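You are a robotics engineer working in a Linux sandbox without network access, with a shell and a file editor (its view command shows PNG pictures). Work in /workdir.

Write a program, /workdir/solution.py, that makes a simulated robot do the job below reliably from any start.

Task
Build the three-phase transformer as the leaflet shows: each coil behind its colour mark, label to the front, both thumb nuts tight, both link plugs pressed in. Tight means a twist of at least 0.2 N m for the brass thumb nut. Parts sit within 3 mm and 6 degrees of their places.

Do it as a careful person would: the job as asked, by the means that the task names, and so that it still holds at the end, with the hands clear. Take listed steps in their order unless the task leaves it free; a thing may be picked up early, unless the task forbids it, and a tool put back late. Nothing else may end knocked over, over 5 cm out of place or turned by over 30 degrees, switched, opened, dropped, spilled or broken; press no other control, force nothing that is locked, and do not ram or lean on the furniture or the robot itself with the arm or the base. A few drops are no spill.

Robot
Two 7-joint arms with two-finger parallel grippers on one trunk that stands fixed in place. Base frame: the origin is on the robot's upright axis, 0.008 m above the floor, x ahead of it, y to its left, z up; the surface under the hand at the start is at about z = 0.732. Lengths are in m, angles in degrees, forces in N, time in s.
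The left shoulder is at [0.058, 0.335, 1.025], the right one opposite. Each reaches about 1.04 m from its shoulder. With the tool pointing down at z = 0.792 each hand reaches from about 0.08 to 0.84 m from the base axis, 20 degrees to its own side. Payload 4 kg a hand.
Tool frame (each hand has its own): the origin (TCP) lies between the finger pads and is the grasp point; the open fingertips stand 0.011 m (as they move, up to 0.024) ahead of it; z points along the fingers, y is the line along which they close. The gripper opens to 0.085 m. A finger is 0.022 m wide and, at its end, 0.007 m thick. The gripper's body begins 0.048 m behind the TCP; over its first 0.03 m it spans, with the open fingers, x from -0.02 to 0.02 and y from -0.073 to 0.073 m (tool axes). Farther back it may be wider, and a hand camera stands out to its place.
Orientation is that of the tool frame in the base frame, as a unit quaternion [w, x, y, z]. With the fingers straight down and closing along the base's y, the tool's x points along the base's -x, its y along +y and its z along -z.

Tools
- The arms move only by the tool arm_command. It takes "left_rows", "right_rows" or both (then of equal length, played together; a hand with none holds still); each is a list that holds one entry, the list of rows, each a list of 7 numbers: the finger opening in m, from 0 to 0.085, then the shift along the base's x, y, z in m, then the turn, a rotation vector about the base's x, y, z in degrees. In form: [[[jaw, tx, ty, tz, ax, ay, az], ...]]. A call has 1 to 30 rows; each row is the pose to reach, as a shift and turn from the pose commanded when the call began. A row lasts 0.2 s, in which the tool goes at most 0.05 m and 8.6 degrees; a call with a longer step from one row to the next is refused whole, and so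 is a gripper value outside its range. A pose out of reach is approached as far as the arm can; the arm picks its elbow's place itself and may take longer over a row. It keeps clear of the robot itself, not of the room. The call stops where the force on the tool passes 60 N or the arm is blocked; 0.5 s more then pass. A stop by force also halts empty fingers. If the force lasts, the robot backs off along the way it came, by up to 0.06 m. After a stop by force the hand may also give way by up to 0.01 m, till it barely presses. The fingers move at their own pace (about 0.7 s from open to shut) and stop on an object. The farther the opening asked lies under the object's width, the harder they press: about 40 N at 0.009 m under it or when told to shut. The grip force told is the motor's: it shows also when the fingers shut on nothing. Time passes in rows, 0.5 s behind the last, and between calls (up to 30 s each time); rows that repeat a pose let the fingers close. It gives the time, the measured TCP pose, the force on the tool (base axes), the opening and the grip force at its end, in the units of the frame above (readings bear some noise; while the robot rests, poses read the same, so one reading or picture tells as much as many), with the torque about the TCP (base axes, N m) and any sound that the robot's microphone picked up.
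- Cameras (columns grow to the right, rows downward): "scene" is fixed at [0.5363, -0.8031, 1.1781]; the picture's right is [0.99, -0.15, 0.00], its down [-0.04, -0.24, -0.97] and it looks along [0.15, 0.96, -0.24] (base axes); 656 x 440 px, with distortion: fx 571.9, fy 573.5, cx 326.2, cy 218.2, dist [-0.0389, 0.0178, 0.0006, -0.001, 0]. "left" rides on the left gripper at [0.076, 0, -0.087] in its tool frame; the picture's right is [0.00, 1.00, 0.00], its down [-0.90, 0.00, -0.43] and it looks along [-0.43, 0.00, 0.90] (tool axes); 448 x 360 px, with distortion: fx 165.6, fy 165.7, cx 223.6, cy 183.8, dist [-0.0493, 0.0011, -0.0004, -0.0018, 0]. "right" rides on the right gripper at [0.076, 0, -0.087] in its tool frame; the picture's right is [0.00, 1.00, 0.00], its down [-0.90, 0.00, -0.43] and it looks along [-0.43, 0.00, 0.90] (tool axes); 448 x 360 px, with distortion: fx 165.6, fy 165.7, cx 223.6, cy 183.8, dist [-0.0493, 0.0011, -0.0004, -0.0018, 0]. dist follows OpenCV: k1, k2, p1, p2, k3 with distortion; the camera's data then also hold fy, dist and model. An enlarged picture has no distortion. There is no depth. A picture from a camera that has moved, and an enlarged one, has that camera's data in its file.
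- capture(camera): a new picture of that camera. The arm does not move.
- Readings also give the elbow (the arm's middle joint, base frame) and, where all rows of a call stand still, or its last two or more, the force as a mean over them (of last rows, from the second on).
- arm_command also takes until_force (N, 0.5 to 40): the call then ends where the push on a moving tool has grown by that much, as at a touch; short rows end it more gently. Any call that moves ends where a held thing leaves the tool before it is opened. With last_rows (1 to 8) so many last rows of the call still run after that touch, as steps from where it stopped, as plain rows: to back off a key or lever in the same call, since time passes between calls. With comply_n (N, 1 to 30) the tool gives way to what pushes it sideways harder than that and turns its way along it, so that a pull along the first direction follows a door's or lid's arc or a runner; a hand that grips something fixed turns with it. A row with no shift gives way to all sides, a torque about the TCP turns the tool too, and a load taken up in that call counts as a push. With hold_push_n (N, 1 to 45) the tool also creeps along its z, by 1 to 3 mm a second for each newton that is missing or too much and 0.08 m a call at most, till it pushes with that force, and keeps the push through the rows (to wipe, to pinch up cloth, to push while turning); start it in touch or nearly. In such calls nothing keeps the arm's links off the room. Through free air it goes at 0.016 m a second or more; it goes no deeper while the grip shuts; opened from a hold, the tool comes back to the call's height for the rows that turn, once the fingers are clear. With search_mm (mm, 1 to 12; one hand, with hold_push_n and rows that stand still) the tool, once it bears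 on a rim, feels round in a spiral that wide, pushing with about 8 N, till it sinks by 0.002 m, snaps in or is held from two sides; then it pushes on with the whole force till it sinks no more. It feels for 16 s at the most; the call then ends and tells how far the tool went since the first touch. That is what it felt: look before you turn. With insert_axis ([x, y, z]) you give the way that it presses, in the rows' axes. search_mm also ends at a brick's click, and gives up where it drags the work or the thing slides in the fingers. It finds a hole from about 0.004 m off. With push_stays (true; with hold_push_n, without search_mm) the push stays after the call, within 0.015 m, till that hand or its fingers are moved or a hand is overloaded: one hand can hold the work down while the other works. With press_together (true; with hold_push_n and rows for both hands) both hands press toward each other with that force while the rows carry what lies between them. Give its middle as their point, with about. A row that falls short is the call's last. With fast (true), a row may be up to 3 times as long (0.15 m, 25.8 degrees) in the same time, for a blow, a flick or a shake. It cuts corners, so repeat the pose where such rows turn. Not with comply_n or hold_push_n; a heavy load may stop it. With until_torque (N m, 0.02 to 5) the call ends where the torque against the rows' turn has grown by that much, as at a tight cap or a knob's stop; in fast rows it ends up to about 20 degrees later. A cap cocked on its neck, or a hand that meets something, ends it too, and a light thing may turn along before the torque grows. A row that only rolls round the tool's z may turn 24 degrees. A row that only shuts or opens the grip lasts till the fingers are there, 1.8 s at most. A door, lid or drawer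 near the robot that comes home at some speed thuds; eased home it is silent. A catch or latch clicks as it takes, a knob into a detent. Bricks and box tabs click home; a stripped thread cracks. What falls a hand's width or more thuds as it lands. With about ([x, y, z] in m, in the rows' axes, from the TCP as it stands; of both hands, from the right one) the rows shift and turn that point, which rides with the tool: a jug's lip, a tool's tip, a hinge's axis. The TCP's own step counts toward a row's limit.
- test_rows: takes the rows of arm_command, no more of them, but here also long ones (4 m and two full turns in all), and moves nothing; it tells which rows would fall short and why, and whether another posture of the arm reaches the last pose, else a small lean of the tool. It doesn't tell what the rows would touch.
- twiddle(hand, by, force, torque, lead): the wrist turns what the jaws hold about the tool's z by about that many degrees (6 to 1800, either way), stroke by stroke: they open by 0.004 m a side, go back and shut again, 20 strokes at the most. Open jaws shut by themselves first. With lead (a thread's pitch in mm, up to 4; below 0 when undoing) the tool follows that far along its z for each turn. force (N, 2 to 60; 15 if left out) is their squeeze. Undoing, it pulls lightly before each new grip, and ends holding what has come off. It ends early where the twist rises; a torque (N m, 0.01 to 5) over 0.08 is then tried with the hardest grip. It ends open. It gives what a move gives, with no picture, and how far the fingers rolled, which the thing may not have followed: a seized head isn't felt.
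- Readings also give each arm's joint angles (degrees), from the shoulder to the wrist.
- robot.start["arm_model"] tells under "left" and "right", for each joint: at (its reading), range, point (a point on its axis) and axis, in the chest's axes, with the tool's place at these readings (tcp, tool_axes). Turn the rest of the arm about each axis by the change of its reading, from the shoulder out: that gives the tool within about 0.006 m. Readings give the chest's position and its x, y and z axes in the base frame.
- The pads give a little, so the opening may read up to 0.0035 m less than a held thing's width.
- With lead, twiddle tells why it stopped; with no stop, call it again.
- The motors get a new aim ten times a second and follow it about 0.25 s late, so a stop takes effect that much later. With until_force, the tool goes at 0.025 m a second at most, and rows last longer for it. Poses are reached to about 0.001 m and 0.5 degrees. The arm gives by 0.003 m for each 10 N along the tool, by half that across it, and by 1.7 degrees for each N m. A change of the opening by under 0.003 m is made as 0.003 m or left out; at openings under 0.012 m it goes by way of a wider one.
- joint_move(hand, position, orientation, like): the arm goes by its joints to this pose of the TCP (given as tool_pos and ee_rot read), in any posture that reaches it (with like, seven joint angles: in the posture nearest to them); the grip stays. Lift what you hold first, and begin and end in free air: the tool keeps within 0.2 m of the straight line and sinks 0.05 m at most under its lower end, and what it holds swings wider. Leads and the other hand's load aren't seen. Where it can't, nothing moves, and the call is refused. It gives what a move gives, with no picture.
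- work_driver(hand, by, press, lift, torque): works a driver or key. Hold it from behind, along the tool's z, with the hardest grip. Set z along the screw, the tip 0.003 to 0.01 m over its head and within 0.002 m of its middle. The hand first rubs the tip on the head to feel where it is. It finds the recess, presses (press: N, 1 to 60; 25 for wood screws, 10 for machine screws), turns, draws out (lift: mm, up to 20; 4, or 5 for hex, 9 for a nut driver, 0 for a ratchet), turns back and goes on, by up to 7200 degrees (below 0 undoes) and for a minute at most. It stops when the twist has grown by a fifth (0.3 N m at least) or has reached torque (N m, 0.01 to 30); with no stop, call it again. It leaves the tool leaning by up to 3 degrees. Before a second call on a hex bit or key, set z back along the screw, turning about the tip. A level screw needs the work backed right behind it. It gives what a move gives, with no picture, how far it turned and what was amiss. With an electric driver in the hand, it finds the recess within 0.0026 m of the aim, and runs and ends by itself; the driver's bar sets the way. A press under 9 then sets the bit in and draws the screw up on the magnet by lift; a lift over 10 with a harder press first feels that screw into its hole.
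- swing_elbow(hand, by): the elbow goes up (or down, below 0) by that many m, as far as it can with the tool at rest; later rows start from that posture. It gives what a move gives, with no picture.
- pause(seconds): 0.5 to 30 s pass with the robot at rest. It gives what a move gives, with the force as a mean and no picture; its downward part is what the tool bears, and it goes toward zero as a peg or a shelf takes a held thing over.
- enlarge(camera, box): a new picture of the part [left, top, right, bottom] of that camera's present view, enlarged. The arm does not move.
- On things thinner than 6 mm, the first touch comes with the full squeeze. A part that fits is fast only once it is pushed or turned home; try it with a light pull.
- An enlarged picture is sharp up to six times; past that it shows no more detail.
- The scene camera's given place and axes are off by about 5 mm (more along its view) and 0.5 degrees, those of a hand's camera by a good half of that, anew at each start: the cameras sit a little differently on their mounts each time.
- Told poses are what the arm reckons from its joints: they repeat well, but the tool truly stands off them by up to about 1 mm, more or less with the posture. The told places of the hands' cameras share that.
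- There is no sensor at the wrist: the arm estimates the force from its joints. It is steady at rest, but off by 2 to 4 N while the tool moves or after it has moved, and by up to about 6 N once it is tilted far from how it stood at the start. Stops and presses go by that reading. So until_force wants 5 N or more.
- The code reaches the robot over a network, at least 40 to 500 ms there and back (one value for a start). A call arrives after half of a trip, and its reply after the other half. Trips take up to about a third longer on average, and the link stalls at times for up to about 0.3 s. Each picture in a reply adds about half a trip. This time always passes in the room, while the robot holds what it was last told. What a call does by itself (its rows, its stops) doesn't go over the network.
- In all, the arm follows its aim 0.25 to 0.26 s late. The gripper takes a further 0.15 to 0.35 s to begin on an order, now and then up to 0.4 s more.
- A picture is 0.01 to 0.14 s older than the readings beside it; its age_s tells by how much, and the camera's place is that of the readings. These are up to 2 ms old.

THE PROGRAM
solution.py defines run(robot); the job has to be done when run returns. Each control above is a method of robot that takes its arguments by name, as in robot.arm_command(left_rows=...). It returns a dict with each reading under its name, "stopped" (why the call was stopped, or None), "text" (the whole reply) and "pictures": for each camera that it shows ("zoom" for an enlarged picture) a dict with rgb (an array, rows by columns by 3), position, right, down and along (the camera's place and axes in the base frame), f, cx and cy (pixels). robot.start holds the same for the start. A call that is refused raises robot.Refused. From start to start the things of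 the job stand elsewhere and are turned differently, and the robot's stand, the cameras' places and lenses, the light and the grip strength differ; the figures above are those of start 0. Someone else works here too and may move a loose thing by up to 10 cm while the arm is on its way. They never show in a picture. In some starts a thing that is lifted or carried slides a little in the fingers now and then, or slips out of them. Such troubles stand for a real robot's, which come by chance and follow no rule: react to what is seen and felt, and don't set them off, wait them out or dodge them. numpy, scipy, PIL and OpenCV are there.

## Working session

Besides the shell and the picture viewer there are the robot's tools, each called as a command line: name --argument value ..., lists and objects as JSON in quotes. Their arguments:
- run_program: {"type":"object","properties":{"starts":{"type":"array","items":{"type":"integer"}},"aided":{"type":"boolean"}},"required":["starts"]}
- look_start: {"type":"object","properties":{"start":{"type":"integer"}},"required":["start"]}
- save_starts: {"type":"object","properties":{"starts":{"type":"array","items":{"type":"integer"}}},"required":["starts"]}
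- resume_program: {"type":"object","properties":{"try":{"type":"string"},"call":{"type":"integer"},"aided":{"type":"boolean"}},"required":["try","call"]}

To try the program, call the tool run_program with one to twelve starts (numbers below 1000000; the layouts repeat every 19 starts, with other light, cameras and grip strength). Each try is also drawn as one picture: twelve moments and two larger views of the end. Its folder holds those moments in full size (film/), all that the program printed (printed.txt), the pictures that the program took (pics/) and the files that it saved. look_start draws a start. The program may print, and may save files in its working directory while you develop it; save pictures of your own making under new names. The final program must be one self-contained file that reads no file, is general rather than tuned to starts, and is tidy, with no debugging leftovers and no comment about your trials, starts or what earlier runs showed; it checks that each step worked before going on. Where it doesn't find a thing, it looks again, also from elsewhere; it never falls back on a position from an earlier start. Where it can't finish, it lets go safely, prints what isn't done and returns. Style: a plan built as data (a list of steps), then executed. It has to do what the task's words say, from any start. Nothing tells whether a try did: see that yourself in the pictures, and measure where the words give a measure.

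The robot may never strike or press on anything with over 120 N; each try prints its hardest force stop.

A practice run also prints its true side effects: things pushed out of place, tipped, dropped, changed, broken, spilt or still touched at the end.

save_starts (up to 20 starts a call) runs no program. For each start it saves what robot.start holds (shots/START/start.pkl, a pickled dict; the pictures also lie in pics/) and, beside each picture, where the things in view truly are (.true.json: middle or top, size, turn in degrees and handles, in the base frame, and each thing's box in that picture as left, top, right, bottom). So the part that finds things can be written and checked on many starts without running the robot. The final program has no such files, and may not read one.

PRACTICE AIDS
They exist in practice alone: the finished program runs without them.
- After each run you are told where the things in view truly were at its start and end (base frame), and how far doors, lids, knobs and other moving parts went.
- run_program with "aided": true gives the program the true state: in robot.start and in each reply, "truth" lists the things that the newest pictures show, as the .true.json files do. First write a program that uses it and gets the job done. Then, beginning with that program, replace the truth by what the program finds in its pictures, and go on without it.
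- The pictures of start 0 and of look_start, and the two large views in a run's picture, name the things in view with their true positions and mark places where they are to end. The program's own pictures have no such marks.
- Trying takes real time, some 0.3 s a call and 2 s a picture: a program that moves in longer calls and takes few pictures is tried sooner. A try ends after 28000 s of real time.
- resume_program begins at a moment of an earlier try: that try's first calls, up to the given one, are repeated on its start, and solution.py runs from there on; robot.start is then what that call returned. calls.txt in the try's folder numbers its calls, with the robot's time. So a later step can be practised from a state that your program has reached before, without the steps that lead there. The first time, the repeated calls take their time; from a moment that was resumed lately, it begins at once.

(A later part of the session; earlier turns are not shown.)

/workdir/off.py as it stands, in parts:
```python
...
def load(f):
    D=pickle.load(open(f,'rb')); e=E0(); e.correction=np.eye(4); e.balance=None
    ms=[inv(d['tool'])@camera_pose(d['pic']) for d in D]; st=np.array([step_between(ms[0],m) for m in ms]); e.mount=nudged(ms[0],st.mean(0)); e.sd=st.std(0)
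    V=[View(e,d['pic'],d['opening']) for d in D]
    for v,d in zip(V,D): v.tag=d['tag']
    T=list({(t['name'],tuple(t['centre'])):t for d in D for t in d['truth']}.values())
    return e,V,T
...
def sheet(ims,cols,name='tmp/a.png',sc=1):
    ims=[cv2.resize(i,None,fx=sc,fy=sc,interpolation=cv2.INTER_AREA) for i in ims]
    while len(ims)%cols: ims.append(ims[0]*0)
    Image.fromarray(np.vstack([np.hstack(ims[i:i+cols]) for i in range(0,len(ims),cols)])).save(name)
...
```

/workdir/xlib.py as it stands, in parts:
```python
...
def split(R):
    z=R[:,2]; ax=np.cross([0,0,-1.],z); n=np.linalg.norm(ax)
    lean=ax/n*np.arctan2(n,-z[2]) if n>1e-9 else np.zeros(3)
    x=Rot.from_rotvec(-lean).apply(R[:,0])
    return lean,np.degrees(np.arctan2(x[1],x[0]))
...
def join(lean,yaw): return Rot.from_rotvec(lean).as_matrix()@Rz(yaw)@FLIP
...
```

```bash
cd /workdir && cat src/30_arm.py
```

```text
# ---------------------------------------------------------------------------
# The arm
# ---------------------------------------------------------------------------

OPEN = 0.085
POINTING_DOWN = turn("x", 180)


class Setback(Exception):
    """A step went wrong in a way that a new attempt may mend."""


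def fingertip(opening):
    """How far the fingertips stand ahead of the TCP at this opening."""
    return np.sqrt(0.0572 ** 2 - (opening / 2 - 0.0051) ** 2) - 0.0326


def gripper(opening):
    """The hand as boxes in the tool frame; the two pads come first."""
    gap, tip = opening / 2 / MM, fingertip(opening) / MM

    def link(side, start, end, breadth):
        start, end = np.array([0, side * start[0], start[1]]), np.array([0, side * end[0], end[1]])
        frame = pose((start + end) / 2 * MM) @ turn("x", heading((end - start)[1:]))
        return frame, np.array([breadth, norm(end - start) / 2 + 6, 6.5]) * MM

    boxes = [box((-11, 11), (side * gap, side * (gap + 6.5)), (tip - 38, tip)) for side in (-1, 1)]
    for side in (-1, 1):
        boxes += [
            box((-8.5, 8.5), (side * (gap + 6), side * (gap + 13)), (tip - 44, tip - 6)),
            link(side, (gap + 7, tip - 45), (13, -77), 19),
            link(side, (gap + 24, tip - 50), (56 + np.sqrt(gap), tip - 87 - gap / 4), 14.5),
        ]
    return boxes + [
        box((-15, 15), (-26, 26), (-70, -47)),
        box((-15, 15), (-56, 56), (-100, -66)),
        box((-38, 38), (-38, 38), (-200, -100)),
        box((-54, -30), (-17, 17), (-118, -82)),
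        box((38, 77), (-46, 46), (-162, -137)),
        box((62, 98), (-14, 14), (-115, -81)),
    ]


def lean_and_yaw(frame):
    """A tool pose's lean from straight down (rotation vector) and the heading of its x axis."""
    lean = swing(-UP, frame[:3, 2])
    return lean, heading(Rotation.from_rotvec(-lean).apply(frame[:3, 0]))


def tool_pose(position, yaw, lean=np.zeros(3)):
    return pose(position, Rotation.from_rotvec(lean).as_matrix()) @ turn("z", yaw) @ POINTING_DOWN


class Arm:
    """One arm: its readings, what it can reach, and moves to absolute poses."""

    def __init__(self, robot, side):
        self.robot, self.side, self.reading = robot, side, robot.start
        model = robot.start["arm_model"][side]
        joints = np.array(model["point"])
        self.shoulder = joints[1] + robot.start["chest position"]
        self.upper_arm = norm(joints[3] - joints[1])
        self.forearm = norm(joints[5] - joints[3])
        self.hand = norm(model["tcp"] - joints[5])
        self.roll_sign = -np.sign(model["axis"][6] @ (model["tcp"] - joints[5]))
        self.aim, self.jaw = self.pose, OPEN

    def read(self, name):
        return np.array(self.reading[f"{self.side}_{name}"])

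    @property
    def pose(self):
        w, x, y, z = self.read("ee_rot")
        return pose(self.read("tool_pos"), Rotation.from_quat([x, y, z, w]).as_matrix())

    @property
    def force(self):
        return self.read("contact_force")

    @property
    def opening(self):
        return max(float(self.read("grip_width")), 0.0)

    def bearing(self, point):
        return heading(point - self.shoulder)

    def reaches(self, frame, spare=0.008):
        """Whether elbow and wrist can bend as this tool pose needs."""
        span = frame[:3, 3] - self.hand * frame[:3, 2] - self.shoulder
        length = norm(span)
        if not 0.26 + spare < length < self.upper_arm + self.forearm - spare:
            return False
        along = span / length
        above = UP - along * along[2]
        cosine = (length ** 2 + self.forearm ** 2 - self.upper_arm ** 2) / (2 * length * self.forearm)
        forearm = cosine * along - np.sqrt(1 - cosine ** 2) * above / norm(above)
        return forearm @ frame[:3, 2] > np.cos(np.radians(112))

    def within_reach(self, frame, pivot=None):
        """The pose, leant about the pivot just enough for the arm to reach it."""
        pivot = frame[:3, 3] if pivot is None else pivot
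        hinge = pose(pivot) @ turn("z", self.bearing(pivot))
        for angle in sorted(range(-60, 40, 2), key=abs):
            leant = hinge @ turn("y", angle) @ inv(hinge) @ frame
            if self.reaches(leant):
                return leant
        return frame

    def route(self, stops, pace):
        """Row poses through the stops; the tool rolls the way that the wrist has room for."""
        joints = self.read("joint angles")
        roll, here, rows = self.roll_sign * (joints[4] + joints[6]), self.aim, []
        for stop in stops:
            (lean, yaw), (next_lean, next_yaw) = lean_and_yaw(here), lean_and_yaw(stop)
            start, end = here[:3, 3], stop[:3, 3]
            yaw = self.bearing(start) + roll + wrap(yaw - self.bearing(start) - roll)
            roll = yaw + wrap(next_yaw - yaw) - self.bearing(end)
            if abs(roll) > 185 and abs(wrap(next_yaw - yaw)) > 20:
                roll = wrap(roll)
            spin = self.bearing(end) + roll - yaw
            sweep = abs(spin) + np.degrees(norm(next_lean - lean))
            count = int(max(norm(end - start) / pace, sweep / 8)) + 1
            for part in np.arange(1, count + 1) / count:
                rows.append(tool_pose(start + part * (end - start), yaw + part * spin,
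                                      lean + part * (next_lean - lean)))
            here = stop
        return rows

    def rows(self, frames):
        steps = [step_between(self.aim, frame) for frame in frames]
        rows = [np.r_[self.jaw, step[:3], np.degrees(step[3:])].tolist() for step in steps]
        return {f"{self.side}_rows": [rows]}

    def play(self, frames, **options):
        """Runs row poses; returns why they ended early, or None."""
        for first in range(0, len(frames), 21):
            batch = frames[first:first + 21]
            self.reading = self.robot.arm_command(**self.rows(batch), **options)
            short = "".join(str(why) for name, why in self.reading.items() if "out of reach" in name)
            if self.reading["stopped"] or short:
                self.aim = self.pose
                return self.reading["stopped"] or f"out of reach: {short}"
            self.aim = batch[-1]
        return None

    def move(self, *stops, pace=0.04):
        """Moves through free air and comes to rest."""
        frames = self.route(stops, pace)
        stopped = self.play(frames + frames[-1:])
        if stopped:
            raise Setback(f"a move ended early ({stopped})")
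        distance, angle = apart(self.aim, self.pose)
        trust = 1.0 if distance > 1.2 * MM or angle > 0.5 else 0.4
        self.aim = nudged(self.aim, trust * step_between(self.aim, self.pose))

    def feel(self, goal, force, pace=0.004):
        """Moves toward the goal until the push has grown by this force; returns why it stopped."""
        return self.play(self.route([goal], pace), until_force=force)

    def grip(self, opening):
        self.jaw = float(np.clip(opening, 0, OPEN))
        self.play([self.aim] * 3)
```

```bash
cd /workdir && cat src/40_sight.py src/45_parts.py
```

```text
# ---------------------------------------------------------------------------
# Pictures, and fitting shapes to them
# ---------------------------------------------------------------------------

MAT_TINT = np.array([0.70, 1.0, 0.81])


def camera_pose(picture):
    axes = np.column_stack([picture[name] for name in ("right", "down", "along")])
    return pose(picture["position"], Rotation.from_matrix(axes).as_matrix())


def sample(image, pixels):
    """The image's values at an array of pixel positions, 0 outside it."""
    flat = pixels.reshape(-1, pixels.shape[-2], 2).astype(np.float32)
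    return cv2.remap(image, flat, None, cv2.INTER_LINEAR).reshape(pixels.shape[:-1] + image.shape[2:])


def ramp(values, low, high):
    return np.clip((values - low) / (high - low), 0, 1)


def mat_tint(pictures):
    """The green mat's colour in these pictures, with its green channel as 1."""
    pixels = np.vstack([rgb[::4, ::4].reshape(-1, 3) for rgb in pictures]).astype(float)
    red, green, blue = pixels.T
    mat = pixels[(green > 1.12 * red) & (green > 1.02 * blue) & (green > 40) & (green < 248)]
    return np.median(mat / mat[:, 1:2], 0) if len(mat) else MAT_TINT


def classify(rgb, tint):
    """For each of COLOURS, how much each pixel looks like it (0 to 1)."""
    image = cv2.GaussianBlur(rgb.astype(np.float32), (0, 0), 0.8) * np.float32(MAT_TINT / tint / 255)
    hue, saturation, value = cv2.split(cv2.cvtColor(image, cv2.COLOR_RGB2HSV))

    def hued(middle, spread, least):
        return ramp(np.abs(wrap(hue - middle)), spread + 3, spread - 3) * ramp(saturation, 0.8 * least, 1.2 * least)

    matlike = hued(145, 22, 0.17) * ramp(saturation, 0.46, 0.38)
    light = value / (np.median(value[matlike > 0.9]) if (matlike > 0.9).mean() > 0.03 else 0.65)
    grey, dark = ramp(saturation, 0.24, 0.14), ramp(light, 0.36, 0.24)
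    glare = hued(150, 35, 0.06) * ramp(value, 0.9, 0.96)
    maps = {
        "mat": np.maximum(matlike * (1 - dark), glare),
        "red": hued(-2, 15, 0.33),
        "green": hued(133, 15, 0.3) * ramp(saturation, 0.35, 0.43),
        "yellow": hued(55, 13, 0.38),
        "blue": hued(215, 22, 0.28),
        "orange": hued(28, 15, 0.36),
        "brass": np.maximum(hued(65, 33, 0.2), ramp(saturation, 0.2, 0.1) * ramp(light, 1.05, 1.3)),
        "iron": np.maximum(grey * ramp(light, 1.3, 1.05), dark),
        "white": grey * ramp(light, 0.55, 0.85),
        "pin": 0.4 * (1 - hued(28, 15, 0.36)) + 0.6 * grey,
        "hole": ramp(light, 0.85, 0.55),
    }
    return np.stack([maps[name] for name in COLOURS]).astype(np.float32)


class View:
    """An enlarged picture from the hand camera, with where the camera and the hand were."""

    def __init__(self, eye, picture, opening):
        self.eye, self.rgb, self.focus = eye, picture["rgb"], picture["f"]
        self.centre = np.array([picture["cx"], picture["cy"]]) - 0.5
        self.size = np.array(self.rgb.shape[1::-1])
        self.told, self.opening = camera_pose(picture), opening
        self.tone = cv2.GaussianBlur(np.sqrt(self.rgb.astype(np.float32) / 255 + 0.02), (0, 0), 0.8)

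    @property
    def camera(self):
        return self.told @ self.eye.correction

    @property
    def tool(self):
        return self.told @ inv(self.eye.mount)

    @property
    def hand(self):
        return placed(self.tool, gripper(self.opening)[:-4])

    def unblocked(self):
        return ~self.cover(self.hand, MM) & self.rgb.any(2)

    def evidence(self):
        """For each colour and pixel: from 1 (it is that colour) to -1 (it isn't), 0 behind the hand."""
        return (2 * classify(self.rgb, self.eye.tint) - 1) * self.unblocked

    def looks_like(self, *colours):
        return self.evidence[[COLOURS.index(colour) for colour in colours]].max(0)

    def project(self, points, camera=None):
        camera = self.camera if camera is None else camera
        local = (points - camera[:3, 3]) @ camera[:3, :3]
        return self.centre + self.focus * local[..., :2] / np.maximum(local[..., 2:], 0.005)

    def on_level(self, pixels, height):
        """Where the rays through these pixels meet a level plane."""
        rays = np.c_[(pixels - self.centre) / self.focus, np.ones(len(pixels))] @ self.camera[:3, :3].T
        return self.camera[:3, 3] + rays * (height - self.camera[2, 3]) / np.minimum(rays[:, 2:], -0.05)

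    def scale(self, point):
        """Pixels per metre at this point."""
        return self.focus / max((point - self.camera[:3, 3]) @ self.camera[:3, 2], 0.02)

    def shows(self, pixels, border=0):
        return ((pixels > border) & (pixels < self.size - 1 - border)).all(-1)

    def cover(self, boxes, margin=0.0):
        """The pixels that these boxes, grown by the margin, cover."""
        mask = np.zeros(self.rgb.shape[:2], np.uint8)
        for middle, half in boxes:
            pixels = np.clip(self.project(apply(middle, CUBE * (half + margin))), -9000, 9000)
            cv2.fillConvexPoly(mask, cv2.convexHull(np.round(pixels).astype(np.int32)), 1)
        return mask > 0


class Match:
    """A shape's visible edge samples in one view, each paired with the nearest edge in the picture."""

    def __init__(self, view, shape, frame, reach, blockers=()):
        eye = view.camera[:3, 3]
        edges = shape.outline(apply(inv(frame), eye))
        points = apply(frame, edges[:, :3])
        self.reach = float(np.clip(np.round(reach * view.scale(apply(frame, shape.middle))), 2, 25))
        seen = view.shows(view.project(points), self.reach + 3)
        seen &= ~hidden(eye, points, placed(frame, shape.solids), -0.25 * MM)
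        seen &= ~hidden(eye, points, view.hand + list(blockers), 0.8 * MM)
        self.view, self.expected = view, int(seen.sum())
        self.points, self.normals, self.targets = np.zeros((0, 3)), np.zeros((0, 2)), np.zeros(0)
        if self.expected:
            self.pair(frame, edges[seen])

    def pair(self, frame, edges):
        pixels = self.view.project(apply(frame, edges[:, :3]))
        along = self.view.project(apply(frame, edges[:, :3] + 1e-4 * edges[:, 3:])) - pixels
        along /= norm(along, axis=1, keepdims=True) + 1e-12
        across = np.c_[-along[:, 1], along[:, 0]]
        offsets = np.arange(-self.reach - 1, self.reach + 1.1, 0.5)
        scan = pixels[:, None] + offsets[:, None] * across[:, None]
        profile = np.mean([sample(self.view.tone, scan + k * along[:, None]) for k in range(-2, 3)], 0)
        slope = norm(profile[:, 2:] - profile[:, :-2], axis=2)
        before, here, after, offsets = slope[:, :-2], slope[:, 1:-1], slope[:, 2:], offsets[2:-2]
        merit = (here >= np.maximum(before, after)) * here / (here + 0.03) * np.exp(-(offsets / self.reach) ** 2)
        best = np.arange(len(edges)), merit.argmax(1)
        curve = np.minimum(before[best] - 2 * here[best] + after[best], -1e-9)
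        targets = (pixels * across).sum(1) + offsets[best[1]] + 0.25 * (before[best] - after[best]) / curve
        found = merit[best] > 0.22
        self.points, self.normals, self.targets = edges[found, :3], across[found], targets[found]

    def errors(self, frame, camera=None):
        return (self.view.project(apply(frame, self.points), camera) * self.normals).sum(1) - self.targets

    def residuals(self, frame, camera=None):
        """The errors in pixels, with those of stray pairs damped."""
        errors, soft = self.errors(frame, camera), self.reach / 4
        return np.sign(errors) * soft * np.sqrt(np.log1p((errors / soft) ** 2))


def leeway(shifts, turns):
    """How far a fit may stray: shifts in mm and turns in degrees, along and about x, y and z."""
    return np.r_[np.broadcast_to(shifts, 3) * MM, np.radians(np.broadcast_to(turns, 3))]


def fit_edges(views, shape, guess, slack, blockers=(), reaches=(2.5, 1.5, 0.8, 0.5), start=None):
    """Refines a pose on the pictures' edges; returns it with the share of edges that agree."""
    pivot = shift(*shape.middle)

    def moved(steps):
        return nudged(guess @ pivot, steps * slack) @ inv(pivot)

    def residuals(steps):
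        frame = moved(steps)
        return np.concatenate([match.residuals(frame) for match in matches] + [steps])

    steps = np.zeros(6) if start is None else step_between(guess @ pivot, start @ pivot) / slack
    for reach in reaches:
        matches = [Match(view, shape, moved(steps), reach * MM, blockers) for view in views]
        steps = least_squares(residuals, steps, method="lm", max_nfev=70).x
    frame = moved(steps)
    agreeing = sum((np.abs(match.errors(frame)) < 1).sum() for match in matches)
    return frame, agreeing / max(sum(match.expected for match in matches), 30)


def fit_mount(views, eye, base):
    """Finds how the camera really sits on the hand from views of the base; returns the base's pose."""
    slack = np.r_[leeway(4, 0.5), leeway(10, (0.05, 0.05, 3)), np.tile(leeway(0.25, 0.04), len(views))]
    start, steps = eye.correction, np.zeros(len(slack))

    def unpack(steps):
        mount, frame, *wobbles = (steps * slack).reshape(-1, 6)
        correction = start @ nudged(np.eye(4), mount)
        cameras = [nudged(view.told, wobble) @ correction for view, wobble in zip(views, wobbles)]
        return correction, nudged(base, frame), cameras

    def residuals(steps):
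        _, frame, cameras = unpack(steps)
        return np.concatenate([match.errors(frame, camera)[close] for match, camera, close
                               in zip(matches, cameras, agreeing)] + [steps])

    frames = [fit_edges([view], BASE, base, leeway(5, 0.5), reaches=(7, 5, 3, 1.5, 0.8))[0] for view in views]
    matches = [Match(view, BASE, frame, 0.8 * MM) for view, frame in zip(views, frames)]
    agreeing = [np.abs(match.errors(frame)) < 0.7 for match, frame in zip(matches, frames)]
    eye.correction, base, _ = unpack(least_squares(residuals, steps, method="lm").x)
    return base


def colour_score(views, shape, axes, middles, stride=1):
    """For many poses at once: the area (m2) of the shape that has the right colour less the area
    that hasn't, and the whole area, both as means over the views."""
    cells, normals = np.float32(shape.cells - shape.middle)[::stride], np.float32(shape.normals)[::stride]
    paint = shape.paint[::stride]
    weights = np.where(paint == COLOURS.index("hole"), np.float32(5), np.float32(1))
    score = whole = 0
    for view in views:
        camera = view.camera
        turned = np.float32(camera[:3, :3].T @ axes)
        places = np.float32((middles - camera[:3, 3]) @ camera[:3, :3])
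        local = turned @ cells.T + places[:, :, None]
        sight = -(places / norm(places, axis=1, keepdims=True))[:, None] @ turned
        areas = np.maximum(sight[:, 0] @ normals.T, 0) * weights
        pixels = (local[:, :2] / local[:, 2:]).transpose(0, 2, 1) * view.focus + np.float32(view.centre)
        for colour in np.unique(paint):
            chosen = paint == colour
            score += (sample(view.evidence[colour], pixels[:, chosen]) * areas[:, chosen]).sum(1)
        whole += areas.sum(1)
    return score / len(views), whole / len(views)


def colour_fit(views, shape, frame):
    """How well the colours match at this pose, from -1 to 1."""
    score, whole = colour_score(views, shape, frame[None, :3, :3], apply(frame, shape.middle)[None])
    return float(score[0] / whole[0])


def climb(views, shape, frames, slack, keep=1, rounds=14):
    """Improves many poses by random steps, dropping the worse ones; returns the best few."""
    random, tries = np.random.default_rng(0), 10
    axes = np.array([frame[:3, :3] for frame in frames])
    middles = np.array([apply(frame, shape.middle) for frame in frames])
    for count in range(rounds):
        tries = min(max(tries, 240 // len(axes)), 60)
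        steps = random.normal(size=(len(axes), tries, 6)) * slack * 0.12 ** (count / rounds)
        steps *= random.random(steps.shape) < 0.6
        steps[:, 0] = 0
        steps = steps.reshape(-1, 6)
        axes = Rotation.from_rotvec(steps[:, 3:]).as_matrix() @ np.repeat(axes, tries, 0)
        middles = np.repeat(middles, tries, 0) + steps[:, :3]
        scores = colour_score(views, shape, axes, middles, 5 if len(axes) > 400 else 1)[0].reshape(-1, tries)
        order = np.argsort(-scores.max(1))[:max(keep, int(0.55 * len(scores)))]
        best = order * tries + scores.argmax(1)[order]
        axes, middles = axes[best], middles[best]
    return [pose(middle, turned) @ shift(*-shape.middle) for turned, middle in zip(axes, middles)]


class Chart:
    """A level grid over a part of the bench, onto which views are drawn."""

    CELL = 2 * MM

    def __init__(self, frame, x_range, y_range):
        x, y = np.meshgrid(np.arange(*x_range, self.CELL), np.arange(*y_range, self.CELL))
        self.frame, self.points = frame, apply(frame, np.stack([x, y, 0 * x], -1))

    def draw(self, views, colours, height=0.0, known=()):
        """The mean evidence for any of the colours at this height; known things count against."""
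        total, seen = 0, 0
        for view in views:
            pixels = view.project(self.points + height * UP)
            weight = np.where(view.cover(known, MM), np.float32(-0.1), np.float32(1))
            total += sample(np.where(weight < 0, weight, view.looks_like(*colours)), pixels)
            seen += sample(np.abs(weight) * view.unblocked, pixels)
        return ((total - 0.05) / (seen + 0.05)).astype(np.float32)

    def spots(self, image, length, width, count):
        """The best places for a patch of this size that stands out from its surroundings."""
        reach = int((length / 2 + 0.015) / self.CELL)
        x, y = np.meshgrid(*[np.arange(-reach, reach + 1) * self.CELL] * 2)
        angles = np.arange(0, 180, 6) if length > 2 * width else [0]
        responses = []
        for angle in np.radians(angles):
            along, across = x * np.cos(angle) + y * np.sin(angle), y * np.cos(angle) - x * np.sin(angle)
            outside = np.hypot(np.maximum(np.abs(along) - (length - width) / 2, 0), across) - width / 2
            core, rim = outside < 0, np.abs(outside - 0.009) < 0.004
            kernel = np.float32(0.6 * core / core.sum() - 0.4 * rim / rim.sum())
            responses.append(cv2.filter2D(image, -1, kernel, borderType=cv2.BORDER_REPLICATE))
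        best, turns, found = np.max(responses, 0), np.argmax(responses, 0), []
        while len(found) < count and best.max() > 0.15:
            cell = np.unravel_index(best.argmax(), best.shape)
            spot = pose(self.points[cell], self.frame[:3, :3]) @ turn("z", angles[turns[cell]])
            found.append((best[cell], spot))
            near = np.abs(apply(inv(spot), self.points)[..., :2]) < (0.7 * length, 0.7 * width)
            best[near.all(-1)] = 0
        return found
# ---------------------------------------------------------------------------
# The loose parts: how they can lie, how they are found and how they can be held
# ---------------------------------------------------------------------------

UPRIGHT, HALF_TURN, UPSIDE_DOWN = np.eye(4), turn("z", 180), turn("x", 180)
ON_FACE = [turn("x", 90), turn("x", -90)]
ON_END = [turn("y", 90), turn("y", -90)]


@dataclasses.dataclass(eq=False)
class Kind:
    """What all parts of one kind share."""

    name: str
    shape: Shape
    colours: tuple      # what gives it away from afar
    footprint: tuple    # length and width from above, in m
    rests: list         # the ways it can lie
    alike: list         # turns that leave it the same
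    grips: list         # (heading of the closing line, width in mm, point between the pads in mm)
    least_fit: tuple    # the least colour match and edge match that count as seeing it


def coil_kind(colour):
    grips = [(way, 52, (0, 0, z)) for way in (0, 90) for z in (26, 35)]
    return Kind(f"{colour} coil", coil_shape(colour), (colour, "iron", "orange"), (0.052, 0.052),
                [UPRIGHT, UPSIDE_DOWN] + ON_FACE + ON_END, [UPRIGHT], grips, (0.5, 0.55))


COILS = {colour: coil_kind(colour) for colour in LIMB_X}
IRON_YOKE = Kind("iron yoke", YOKE, ("iron",), (0.148, 0.024), [UPRIGHT],
                 [UPRIGHT, HALF_TURN], [(90, 24, (x, 0, 14)) for x in (0, -15, 15)], (0.5, 0.55))
CLAMP_BAR = Kind("clamp bar", BAR, ("blue",), (0.21, 0.028), [UPRIGHT, UPSIDE_DOWN, ON_FACE[0]],
                 [UPRIGHT, HALF_TURN], [(90, 33, (x, 0, 11)) for x in (0, -25, 25)], (0.4, 0.5))
THUMB_NUT = Kind("thumb nut", NUT, ("brass",), (0.024, 0.024), [UPRIGHT, UPSIDE_DOWN, ON_FACE[0]],
                 [turn("z", way) for way in range(0, 360, 15)],
                 [(way, 26, (0, 0, 11)) for way in range(0, 180, 15)], (0.55, 0.4))
LINK_PLUG = Kind("link plug", PLUG, ("orange",), (0.018, 0.018), [UPRIGHT, UPSIDE_DOWN, ON_FACE[0], ON_END[0]],
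                 [UPRIGHT, HALF_TURN], [(0, 31, (0, 0, 25)), (90, 13, (0, 0, 25))], (0.65, 0.55))
PLUG_HOLDER = Kind("plug holder", HOLDER, ("white", "orange"), (0.088, 0.042), [UPRIGHT],
                   [UPRIGHT], [], (-0.3, 0.3))


def resting(shape, spot, way):
    """The shape's pose when it lies this way with its middle over the spot."""
    frame = way @ shift(*-shape.middle)
    return spot @ shift(z=-apply(frame, shape.corners)[:, 2].min()) @ frame


def recognise(views, kind, spot, blockers):
    """The best pose of a part near the spot, with its colour match and edge match."""
    shape, slender = kind.shape, kind.footprint[0] > 2 * kind.footprint[1]
    guesses = [resting(shape, spot, turn("z", yaw) @ way)
               for way in kind.rests for yaw in range(0, 360, 180 if slender else 20)]
    slack = leeway(4, (1, 1, 3)) if slender else leeway(np.array([1, 1, 0.7]) * (3 + 80 * shape.radius), 9)
    results = []
    for guess in climb(views, shape, guesses, slack, keep=5):
        if not any(np.less(apart(guess, other), (2 * MM, 4)).all() for other, _, _ in results):
            frame, edges = fit_edges(views, shape, guess, leeway(3, 4), blockers)
            results.append((frame, colour_fit(views, shape, frame), edges))
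    return max(results, key=lambda result: result[1] + result[2])


def candidates(views, chart, kind, known, levels=(0.0,), count=4):
    """Spots where a part of this kind may lie, the likeliest first."""
    found = []
    for level in levels:
        height = level + 1.3 * kind.shape.middle[2]
        image = chart.draw(views, kind.colours, height, known)
        if len(kind.colours) > 2:
            own = np.maximum(chart.draw(views, kind.colours[:1], height, known) + 0.8, 0)
            image = (image + 1) * ramp(cv2.blur(own, (45, 45)), 0, 0.025) - 1
        found += [(merit, shift(z=level) @ spot) for merit, spot in chart.spots(image, *kind.footprint, count)]
    return [spot for _, spot in sorted(found, key=lambda item: -item[0])]
```

```bash
cd /workdir && cat off.py t2.py tmp/view0.py
```

```text
import glob,pickle,time
exec(''.join(open(f).read()+'\n\n' for f in sorted(glob.glob('src/[0-4]*.py'))))
from PIL import Image
np.set_printoptions(precision=2,suppress=True,linewidth=200)
class E0: pass
def load(f):
    D=pickle.load(open(f,'rb')); e=E0(); e.correction=np.eye(4); e.balance=None
    ms=[inv(d['tool'])@camera_pose(d['pic']) for d in D]; st=np.array([step_between(ms[0],m) for m in ms]); e.mount=nudged(ms[0],st.mean(0)); e.sd=st.std(0)
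    V=[View(e,d['pic'],d['opening']) for d in D]
    for v,d in zip(V,D): v.tag=d['tag']
    T=list({(t['name'],tuple(t['centre'])):t for d in D for t in d['truth']}.values())
    return e,V,T
def tp(t): return pose([*t['centre'][:2],t['foot_top_z'][0]])@turn('z',t['yaw'])
def mmdeg(s): return np.r_[s[:3]*1e3,np.degrees(s[3:])]
def overlay(v,items,sc=1.0,blockers=()):
    im=cv2.resize(v.rgb,None,fx=sc,fy=sc,interpolation=cv2.INTER_CUBIC)
    for shape,f in items:
        eye=v.camera[:3,3]; P=apply(f,shape.outline(apply(inv(f),eye))[:,:3]); P=P[~hidden(eye,P,placed(f,shape.solids),-0.00025)&~hidden(eye,P,v.hand+list(blockers))]
        for q in v.project(P):
            if abs(q).max()<2000: cv2.circle(im,tuple(int(round(w*16)) for w in (q+.5)*sc-.5),13,(255,0,255),-1,cv2.LINE_AA,4)
    return im
def sheet(ims,cols,name='tmp/a.png',sc=1):
    ims=[cv2.resize(i,None,fx=sc,fy=sc,interpolation=cv2.INTER_AREA) for i in ims]
    while len(ims)%cols: ims.append(ims[0]*0)
    Image.fromarray(np.vstack([np.hstack(ims[i:i+cols]) for i in range(0,len(ims),cols)])).save(name)
KINDS={'iron yoke':IRON_YOKE,'clamp bar':CLAMP_BAR,'brass thumb nut':THUMB_NUT,'link plug':LINK_PLUG}|{c+' coil':COILS[c] for c in LIMB_X}
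def ready(f):
    e,V,T=load(f); b=tp([t for t in T if t['name']=='transformer base'][0]); e.tint=mat_tint([v.rgb for v in V[:6]])
    return e,V,T,fit_mount([v for v in V if v.tag=='base'],e,b)
from off import *
ims=[]
for n,f in enumerate(sorted(glob.glob('runs/00*/data.pkl'))):
    e,V,T,B=ready(f); known=placed(B,BASE.solids+STUDS); print(f)
    ch=Chart(B,(-0.56,0.33),(-0.34,0.3)); out=''
    for nm,k in KINDS.items():
        c=candidates(V[:6],ch,k,known,count=6); tr=[t for t in T if t['name']==nm]
        out+=nm[:6]+':'+''.join('X' if min(norm(s[:2,3]-t['centre'][:2]) for t in tr)<0.02 else '.' for s in c)+' '
    print('  survey',out); out=''
    for t in T:
        if t['name'] not in KINDS: continue
        k=KINDS[t['name']]; t0=time.time()
        vs=sorted([v for v in V if v.tag==t['name']],key=lambda v:norm(v.project(np.array(t['centre']))-v.size/2))[:2]
        r=k.shape.radius+0.03
        c=candidates(vs,Chart(pose([*t['centre'][:2],B[2,3]]),(-r,r),(-r,r)),k,known)
        s=min(c,key=lambda s:norm(s[:2,3]-t['centre'][:2]))
        F,cf,ef=recognise(vs,k,s,known)
        out+=f" | {t['name'][:5]} {norm(apply(F,k.shape.middle)-t['centre'])*1e3:.1f} y{wrap(heading(F[:3,0])-t['yaw']):.0f} t{tilt(F)-t['tilt']:.0f} {cf:.2f} {ef:.2f}"
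        if t['tilt']>0: ims.append(overlay(vs[0],[(k.shape,F)]))
    print('  ',out,round(time.time()-t0,1))
sheet(ims,6,sc=0.7)
class View:
    def __init__(self, eye, picture):
        self.rgb, self.focus = picture["rgb"], picture["f"]
        self.centre = np.array([picture["cx"], picture["cy"]]) - 0.5
        self.told = camera_pose(picture)
def camera_pose(picture):
    axes = np.column_stack([picture[name] for name in ("right", "down", "along")])
    return pose(picture["position"], Rotation.from_matrix(axes).as_matrix())
import pickle
def run(robot):
    R=Arm(robot,'right'); L=Arm(robot,'left')
    p=np.array([0.36,-0.5,1.05]); R.move(tool_pose(p,R.bearing(p)+wrap(lean_and_yaw(R.pose)[1]-R.bearing(R.pose[:3,3]))))
    print(R.read('joint angles'))
    lens=robot.start['pictures']['left']; mount=inv(L.pose)@camera_pose(lens)
    data=[]; truth={}
    def snap(tag,bx):
        r=robot.enlarge(camera='left',box=[int(b) for b in bx]); 
        for t in r['truth']: truth[(t['name'],tuple(t['centre']))]=t
        data.append(dict(tag=tag,pic=r['pictures']['zoom'],tool=L.pose,opening=L.opening,truth=r['truth']))
    def at(tag,P,rad):
        q=apply(inv(L.pose@mount),P); uv=np.array([lens['cx'],lens['cy']])+lens['f']*q[:2]/q[2]; h=max(lens['f']*rad/q[2],30)
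        snap(tag,np.clip(np.r_[uv-[h*1.25,h],uv+[h*1.25,h]],0,[448,360]*2))
    def over(P,height,side=0):
        b=L.bearing(P); f=tool_pose(P+UP*height,b)@shift(-0.076,side,0.087)
        L.move(L.within_reach(f,P))
    for x,y in [(.5,.6),(.5,.3),(.5,0),(.74,0),(.76,.3),(.74,.6)]:
        over(np.array([x,y,0.74]),0.40); snap('survey',[94,0,354,208])
    z=[t for t in truth.values() if t['name']=='transformer base'][0]; B=pose([*z['centre'][:2],z['foot_top_z'][0]])@turn('z',z['yaw'])
    for t in truth.values():
        if any(w in t['name'] for w in ('leaflet','holder','rack')): print(t['name'],np.round(apply(inv(B),t['centre']),3),t['size'],t['yaw']-z['yaw'])
    C=apply(B,[0,0,0.05])
    for yaw,pitch in [(180,0),(90,0),(0,0),(-60,0),(-45,25),(90,-25)]:
        f=pose(C)@turn('z',z['yaw']+yaw)@turn('y',pitch)@POINTING_DOWN@shift(-0.02,0,-0.17)
        L.move(L.within_reach(f,C)); at('base',C,0.115); print(L.read('joint angles'))
    todo=sorted([t for t in truth.values() if any(w in t['name'] for w in ['red coil','green coil','yellow coil','yoke','clamp bar','thumb','link'])],key=lambda t:L.bearing(np.array(t['centre'])))
    for t in todo:
        P=np.array([*t['centre'][:2],B[2,3]])
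        for s in (0.055,-0.055):
            over(P,0.27,s); at(t['name'],np.array(t['centre']),max(t['size'])/2+0.035)
    pickle.dump(data,open('data.pkl','wb'))
```

View /workdir/start0/pics/000_scene.png

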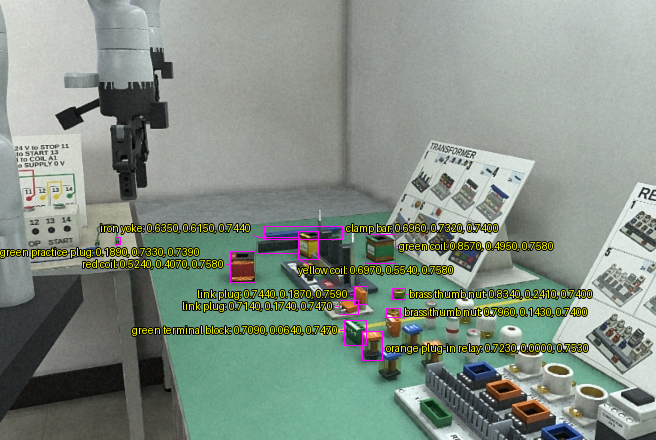

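```bash
cd /workdir && ls runs shots/0 shots/0/pics && python3 -c "
import json,glob
T={}
for f in glob.glob('shots/0/pics/*.true.json'):
    d=json.load(open(f))
    d=d if isinstance(d,list) else d.get('things',d)
    for t in d: T[(t['name'],tuple(t['centre']))]=t
for t in T.values(): print({k:v for k,v in t.items() if k!='box'})
" | cut -c1-260
```

```text
runs:
002_start1
003_start13
004_start13
006_start13
007_start0
007_start10
007_start11
007_start15
007_start18
007_start5
008_start10
009_start0
009_start11
009_start18
009_start5

shots/0:
pics
start.pkl

shots/0/pics:
000_left.json
000_left.png
000_left.true.json
000_right.json
000_right.png
000_right.true.json
000_scene.json
000_scene.png
000_scene.true.json
{'name': 'yellow coil', 'centre': [0.697, 0.554, 0.758], 'size': [0.052, 0.052, 0.052], 'yaw': -66.0, 'tilt': 0, 'foot_top_z': [0.732, 0.784]}
{'name': 'green coil', 'centre': [0.857, 0.495, 0.758], 'size': [0.052, 0.052, 0.052], 'yaw': -74.0, 'tilt': 0, 'foot_top_z': [0.732, 0.784]}
{'name': 'red coil', 'centre': [0.524, 0.407, 0.758], 'size': [0.052, 0.052, 0.052], 'yaw': -92.0, 'tilt': 0, 'foot_top_z': [0.732, 0.784]}
{'name': 'iron yoke', 'centre': [0.635, 0.615, 0.744], 'size': [0.148, 0.024, 0.024], 'yaw': 14.0, 'tilt': 0, 'foot_top_z': [0.732, 0.756]}
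{'name': 'clamp bar', 'centre': [0.696, 0.732, 0.74], 'size': [0.22, 0.033, 0.015], 'yaw': -168.0, 'tilt': 0, 'foot_top_z': [0.732, 0.747]}
{'name': 'brass thumb nut', 'centre': [0.834, 0.241, 0.74], 'size': [0.026, 0.026, 0.016], 'yaw': -91.0, 'tilt': 0, 'foot_top_z': [0.732, 0.748]}
{'name': 'link plug', 'centre': [0.714, 0.174, 0.747], 'size': [0.031, 0.013, 0.035], 'yaw': 113.0, 'tilt': 90, 'foot_top_z': [0.74, 0.753]}
{'name': 'brass thumb nut', 'centre': [0.796, 0.143, 0.74], 'size': [0.026, 0.026, 0.016], 'yaw': -116.0, 'tilt': 0, 'foot_top_z': [0.732, 0.748]}
{'name': 'link plug', 'centre': [0.744, 0.187, 0.759], 'size': [0.031, 0.013, 0.035], 'yaw': -78.0, 'tilt': 0, 'foot_top_z': [0.741, 0.776]}
{'name': 'green terminal block', 'centre': [0.709, 0.064, 0.747], 'size': [0.041, 0.018, 0.03], 'yaw': -72.0, 'tilt': 0, 'foot_top_z': [0.732, 0.762]}
{'name': 'green practice plug', 'centre': [0.189, 0.733, 0.739], 'size': [0.012, 0.012, 0.047], 'yaw': 12.0, 'tilt': 90, 'foot_top_z': [0.732, 0.745]}
{'name': 'orange plug-in relay', 'centre': [0.723, 0.0, 0.753], 'size': [0.021, 0.027, 0.041], 'yaw': -84.0, 'tilt': 0, 'foot_top_z': [0.732, 0.773]}
```

```bash
cd /workdir && ls runs/*/data.pkl && python3 -c "
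from off import *
e,V,T=load('runs/009_start0/data.pkl')
sheet([v.rgb for v in V[:12]],4,sc=0.9)
"; python3 -c "
import json,glob,numpy as np
for s in range(19):
    T={}
    for f in glob.glob(f'shots/{s}/pics/*.true.json'):
        d=json.load(open(f))
        d=d if isinstance(d,list) else d.get('things',d)
        for t in d: T[(t['name'],tuple(t['centre']))]=t
    print(s,' '.join(f\"{t['name'].split()[0][:3]}{t['name'].split()[-1][:2]}({t['centre'][0]:.2f},{t['centre'][1]:.2f},{t['yaw']:.0f}{','+str(t['tilt']) if t['tilt'] else ''})\" for t in sorted(T.values(),key=lambda t:t['name']) if any(w in t['name'] for w in ['coil','yoke','clamp bar','thumb','link','transformer base'])))
"
```

```text
runs/007_start15/data.pkl
runs/008_start10/data.pkl
runs/009_start0/data.pkl
runs/009_start11/data.pkl
runs/009_start18/data.pkl
runs/009_start5/data.pkl
0 branu(0.83,0.24,-91) branu(0.80,0.14,-116) claba(0.70,0.73,-168) greco(0.86,0.49,-74) iroyo(0.64,0.61,14) linpl(0.71,0.17,113,90) linpl(0.74,0.19,-78) redco(0.52,0.41,-92) yelco(0.70,0.55,-66)
1 branu(0.62,0.07,151) branu(0.71,0.04,-89) burco(0.60,-0.84,-79) claba(0.71,0.24,-95) greco(0.66,0.50,-124) iroyo(0.58,0.65,105) linpl(0.51,0.06,-87) linpl(0.56,0.06,-87) redco(0.46,0.42,-103) yelco(0.56,0.49,-94)
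2 branu(0.63,0.07,-95) branu(0.73,0.04,-76) claba(0.73,0.24,-110) greco(0.73,0.43,-131) iroyo(0.66,0.59,-33) linpl(0.54,0.08,-90) linpl(0.58,0.08,-90) redco(0.55,0.48,-109) traba(0.59,0.26,-90) yelco(0.64,0.48,94)
3 branu(0.69,0.17,-46) branu(0.70,0.04,-115) claba(0.75,0.32,-90) greco(0.64,0.48,3) iroyo(0.51,0.60,-158) linpl(0.51,0.03,-89) linpl(0.56,0.03,-89) redco(0.55,0.43,-65) traba(0.55,0.21,-89) yelco(0.68,0.32,-101)
4 branu(0.75,0.12,-179) branu(0.64,0.04,-77) burco(0.67,-0.82,-76) claba(0.72,0.29,-90) greco(0.65,0.49,-143) iroyo(0.51,0.58,-137) linpl(0.53,0.07,-84) linpl(0.58,0.07,-84) redco(0.41,0.31,-75) traba(0.56,0.26,-84) yelco(0.57,0.45,-78)
5 branu(0.69,0.06,-96) branu(0.68,-0.01,-98) claba(0.71,0.20,-92) greco(0.76,0.36,-118) iroyo(0.79,0.46,-152) linpl(0.53,-0.01,-92) linpl(0.61,-0.01,54,102) redco(0.42,0.32,-52) traba(0.59,0.17,-92) yelco(0.65,0.37,-102)
6 branu(0.64,0.07,-79) branu(0.62,-0.03,-63) claba(0.74,0.21,63) greco(0.75,0.41,-119) iroyo(0.39,0.37,83) linpl(0.54,0.03,-88) linpl(0.58,0.03,-88) redco(0.47,0.42,-86) yelco(0.61,0.41,-88)
7 branu(0.66,0.10,-104) branu(0.74,0.09,-97) claba(0.71,0.23,99) greco(0.72,0.46,-67) iroyo(0.75,0.56,-168) linpl(0.53,0.07,-85) linpl(0.61,0.07,1,89) redco(0.43,0.36,-94) traba(0.57,0.26,-85) yelco(0.59,0.48,-91)
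8 branu(0.74,0.20,-116) branu(0.81,0.17,-47) claba(0.72,0.36,93) greco(0.74,0.53,-71) iroyo(0.44,0.66,159) linpl(0.58,0.14,-80) linpl(0.63,0.15,-80) redco(0.52,0.52,-102) traba(0.60,0.34,-80) yelco(0.60,0.56,-79)
9 branu(0.64,-0.00,-99) branu(0.75,0.03,-107) claba(0.69,0.14,-91) greco(0.72,0.36,-85) iroyo(0.70,0.50,13) linpl(0.52,0.02,-89) linpl(0.57,0.02,-89) redco(0.47,0.38,40) traba(0.57,0.20,-89) yelco(0.59,0.42,-78)
10 branu(0.71,-0.10,178) branu(0.75,-0.15,-76) claba(0.83,0.01,-120) greco(0.84,0.17,-106) iroyo(0.51,0.04,113) linpl(0.59,-0.09,-104) linpl(0.67,-0.12,-100,70) redco(0.52,0.18,-102) yelco(0.76,0.23,-94)
11 branu(0.67,0.26,-171) branu(0.77,0.22,-48) claba(0.72,0.37,-93) greco(0.68,0.61,135) iroyo(0.48,0.76,158) linpl(0.59,0.22,-78,90) linpl(0.61,0.22,-78) redco(0.37,0.53,-81) traba(0.57,0.40,-78) yelco(0.56,0.62,-79)
12 branu(0.70,0.11,-86) branu(0.77,0.07,153) claba(0.82,0.23,-63) greco(0.77,0.43,-27) iroyo(0.60,0.59,-146) linpl(0.60,0.11,-83) linpl(0.65,0.12,-83) redco(0.51,0.47,-71) traba(0.63,0.30,-83) yelco(0.63,0.47,-72)
13 branu(0.76,0.11,-107) branu(0.68,0.01,-81) claba(0.73,0.33,-63) greco(0.73,0.49,-77) iroyo(0.39,0.42,-38) linpl(0.55,0.06,-85) linpl(0.60,0.06,-85) redco(0.51,0.46,-93) traba(0.58,0.25,-85) yelco(0.59,0.46,-79)
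14 branu(0.81,0.30,-132) branu(0.82,0.19,-71) claba(0.83,0.46,110) greco(0.74,0.60,-158) iroyo(0.67,0.75,-31) linpl(0.68,0.18,69,90) linpl(0.71,0.20,-80) redco(0.55,0.53,12) traba(0.69,0.38,-80) yelco(0.67,0.58,-75)
15 branu(0.67,0.04,133) branu(0.76,0.07,-89) claba(0.77,0.23,85) greco(0.78,0.44,-77) iroyo(0.44,0.37,65) linpl(0.47,0.10,26,90) linpl(0.61,0.06,-89) redco(0.55,0.47,-20) traba(0.61,0.25,-89) yelco(0.64,0.48,-72)
16 branu(0.65,0.24,-93) branu(0.74,0.29,-136) claba(0.71,0.50,73) greco(0.70,0.67,-37) iroyo(0.42,0.69,-167) linpl(0.55,0.24,-79) linpl(0.59,0.25,-79) redco(0.37,0.49,-101) traba(0.56,0.43,-79) yelco(0.56,0.65,2)
17 branu(0.72,-0.04,-105) branu(0.75,-0.12,-74) claba(0.83,0.02,-99) greco(0.86,0.21,-60) iroyo(0.73,0.44,0) linpl(0.60,-0.04,-101) linpl(0.65,-0.06,-101) redco(0.60,0.32,-144) yelco(0.75,0.33,164)
18 branu(0.62,0.01,-82) branu(0.70,0.03,-104) claba(0.75,0.23,-79) greco(0.74,0.39,-74) iroyo(0.68,0.27,95) linpl(0.50,0.03,-87,98) linpl(0.57,0.04,-85) redco(0.41,0.28,-84) traba(0.56,0.22,-85) yelco(0.56,0.43,-95)
```

View /workdir/tmp/a.png

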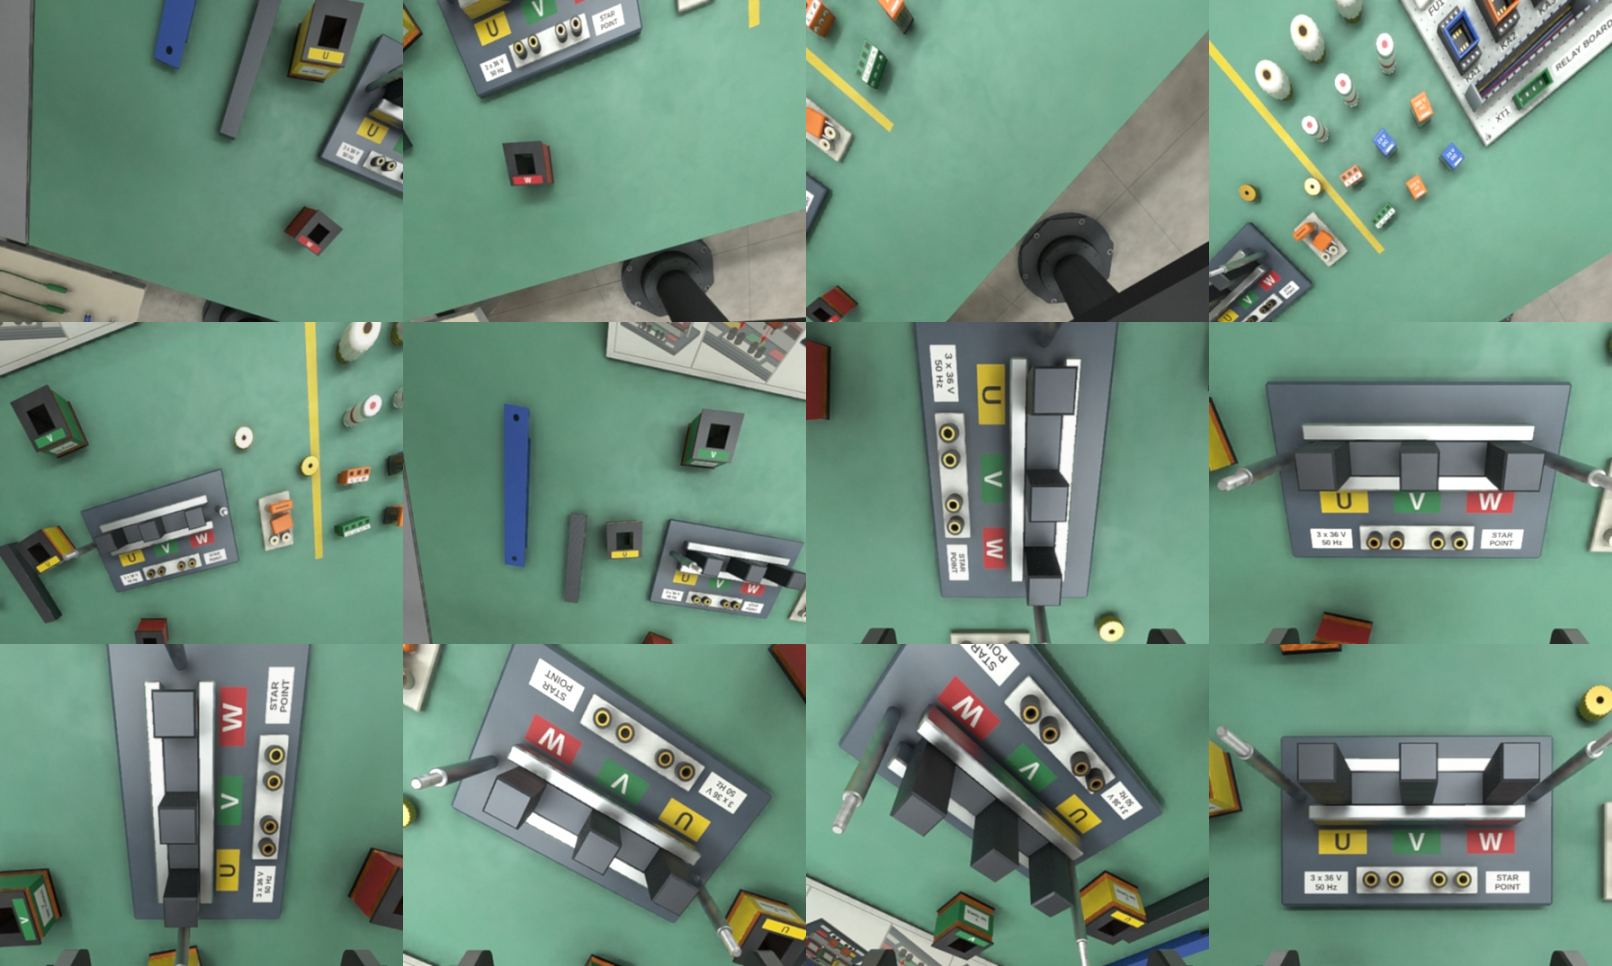

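save_starts --starts '[29,48,67,86,105,36,55,74,93,112,33,52,71,19,38,57,20,39,58,31]'

```text
shots/29: start.pkl, pics/000_scene.true.json, pics/000_right.true.json, pics/000_left.true.json
shots/48: start.pkl, pics/000_scene.true.json, pics/000_right.true.json, pics/000_left.true.json
shots/67: start.pkl, pics/000_scene.true.json, pics/000_right.true.json, pics/000_left.true.json
shots/86: start.pkl, pics/000_scene.true.json, pics/000_right.true.json, pics/000_left.true.json
shots/105: start.pkl, pics/000_scene.true.json, pics/000_right.true.json, pics/000_left.true.json
shots/36: start.pkl, pics/000_scene.true.json, pics/000_right.true.json, pics/000_left.true.json
shots/55: start.pkl, pics/000_scene.true.json, pics/000_right.true.json, pics/000_left.true.json
shots/74: start.pkl, pics/000_scene.true.json, pics/000_right.true.json, pics/000_left.true.json
shots/93: start.pkl, pics/000_scene.true.json, pics/000_right.true.json, pics/000_left.true.json
shots/112: start.pkl, pics/000_scene.true.json, pics/000_right.true.json, pics/000_left.true.json
shots/33: start.pkl, pics/000_scene.true.json, pics/000_right.true.json, pics/000_left.true.json
shots/52: start.pkl, pics/000_scene.true.json, pics/000_right.true.json, pics/000_left.true.json
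shots/71: start.pkl, pics/000_scene.true.json, pics/000_right.true.json, pics/000_left.true.json
shots/19: start.pkl, pics/000_scene.true.json, pics/000_right.true.json, pics/000_left.true.json
shots/38: start.pkl, pics/000_scene.true.json, pics/000_right.true.json, pics/000_left.true.json
shots/57: start.pkl, pics/000_scene.true.json, pics/000_right.true.json, pics/000_left.true.json
shots/20: start.pkl, pics/000_scene.true.json, pics/000_right.true.json, pics/000_left.true.json
shots/39: start.pkl, pics/000_scene.true.json, pics/000_right.true.json, pics/000_left.true.json
shots/58: start.pkl, pics/000_scene.true.json, pics/000_right.true.json, pics/000_left.true.json
shots/31: start.pkl, pics/000_scene.true.json, pics/000_right.true.json, pics/000_left.true.json
```

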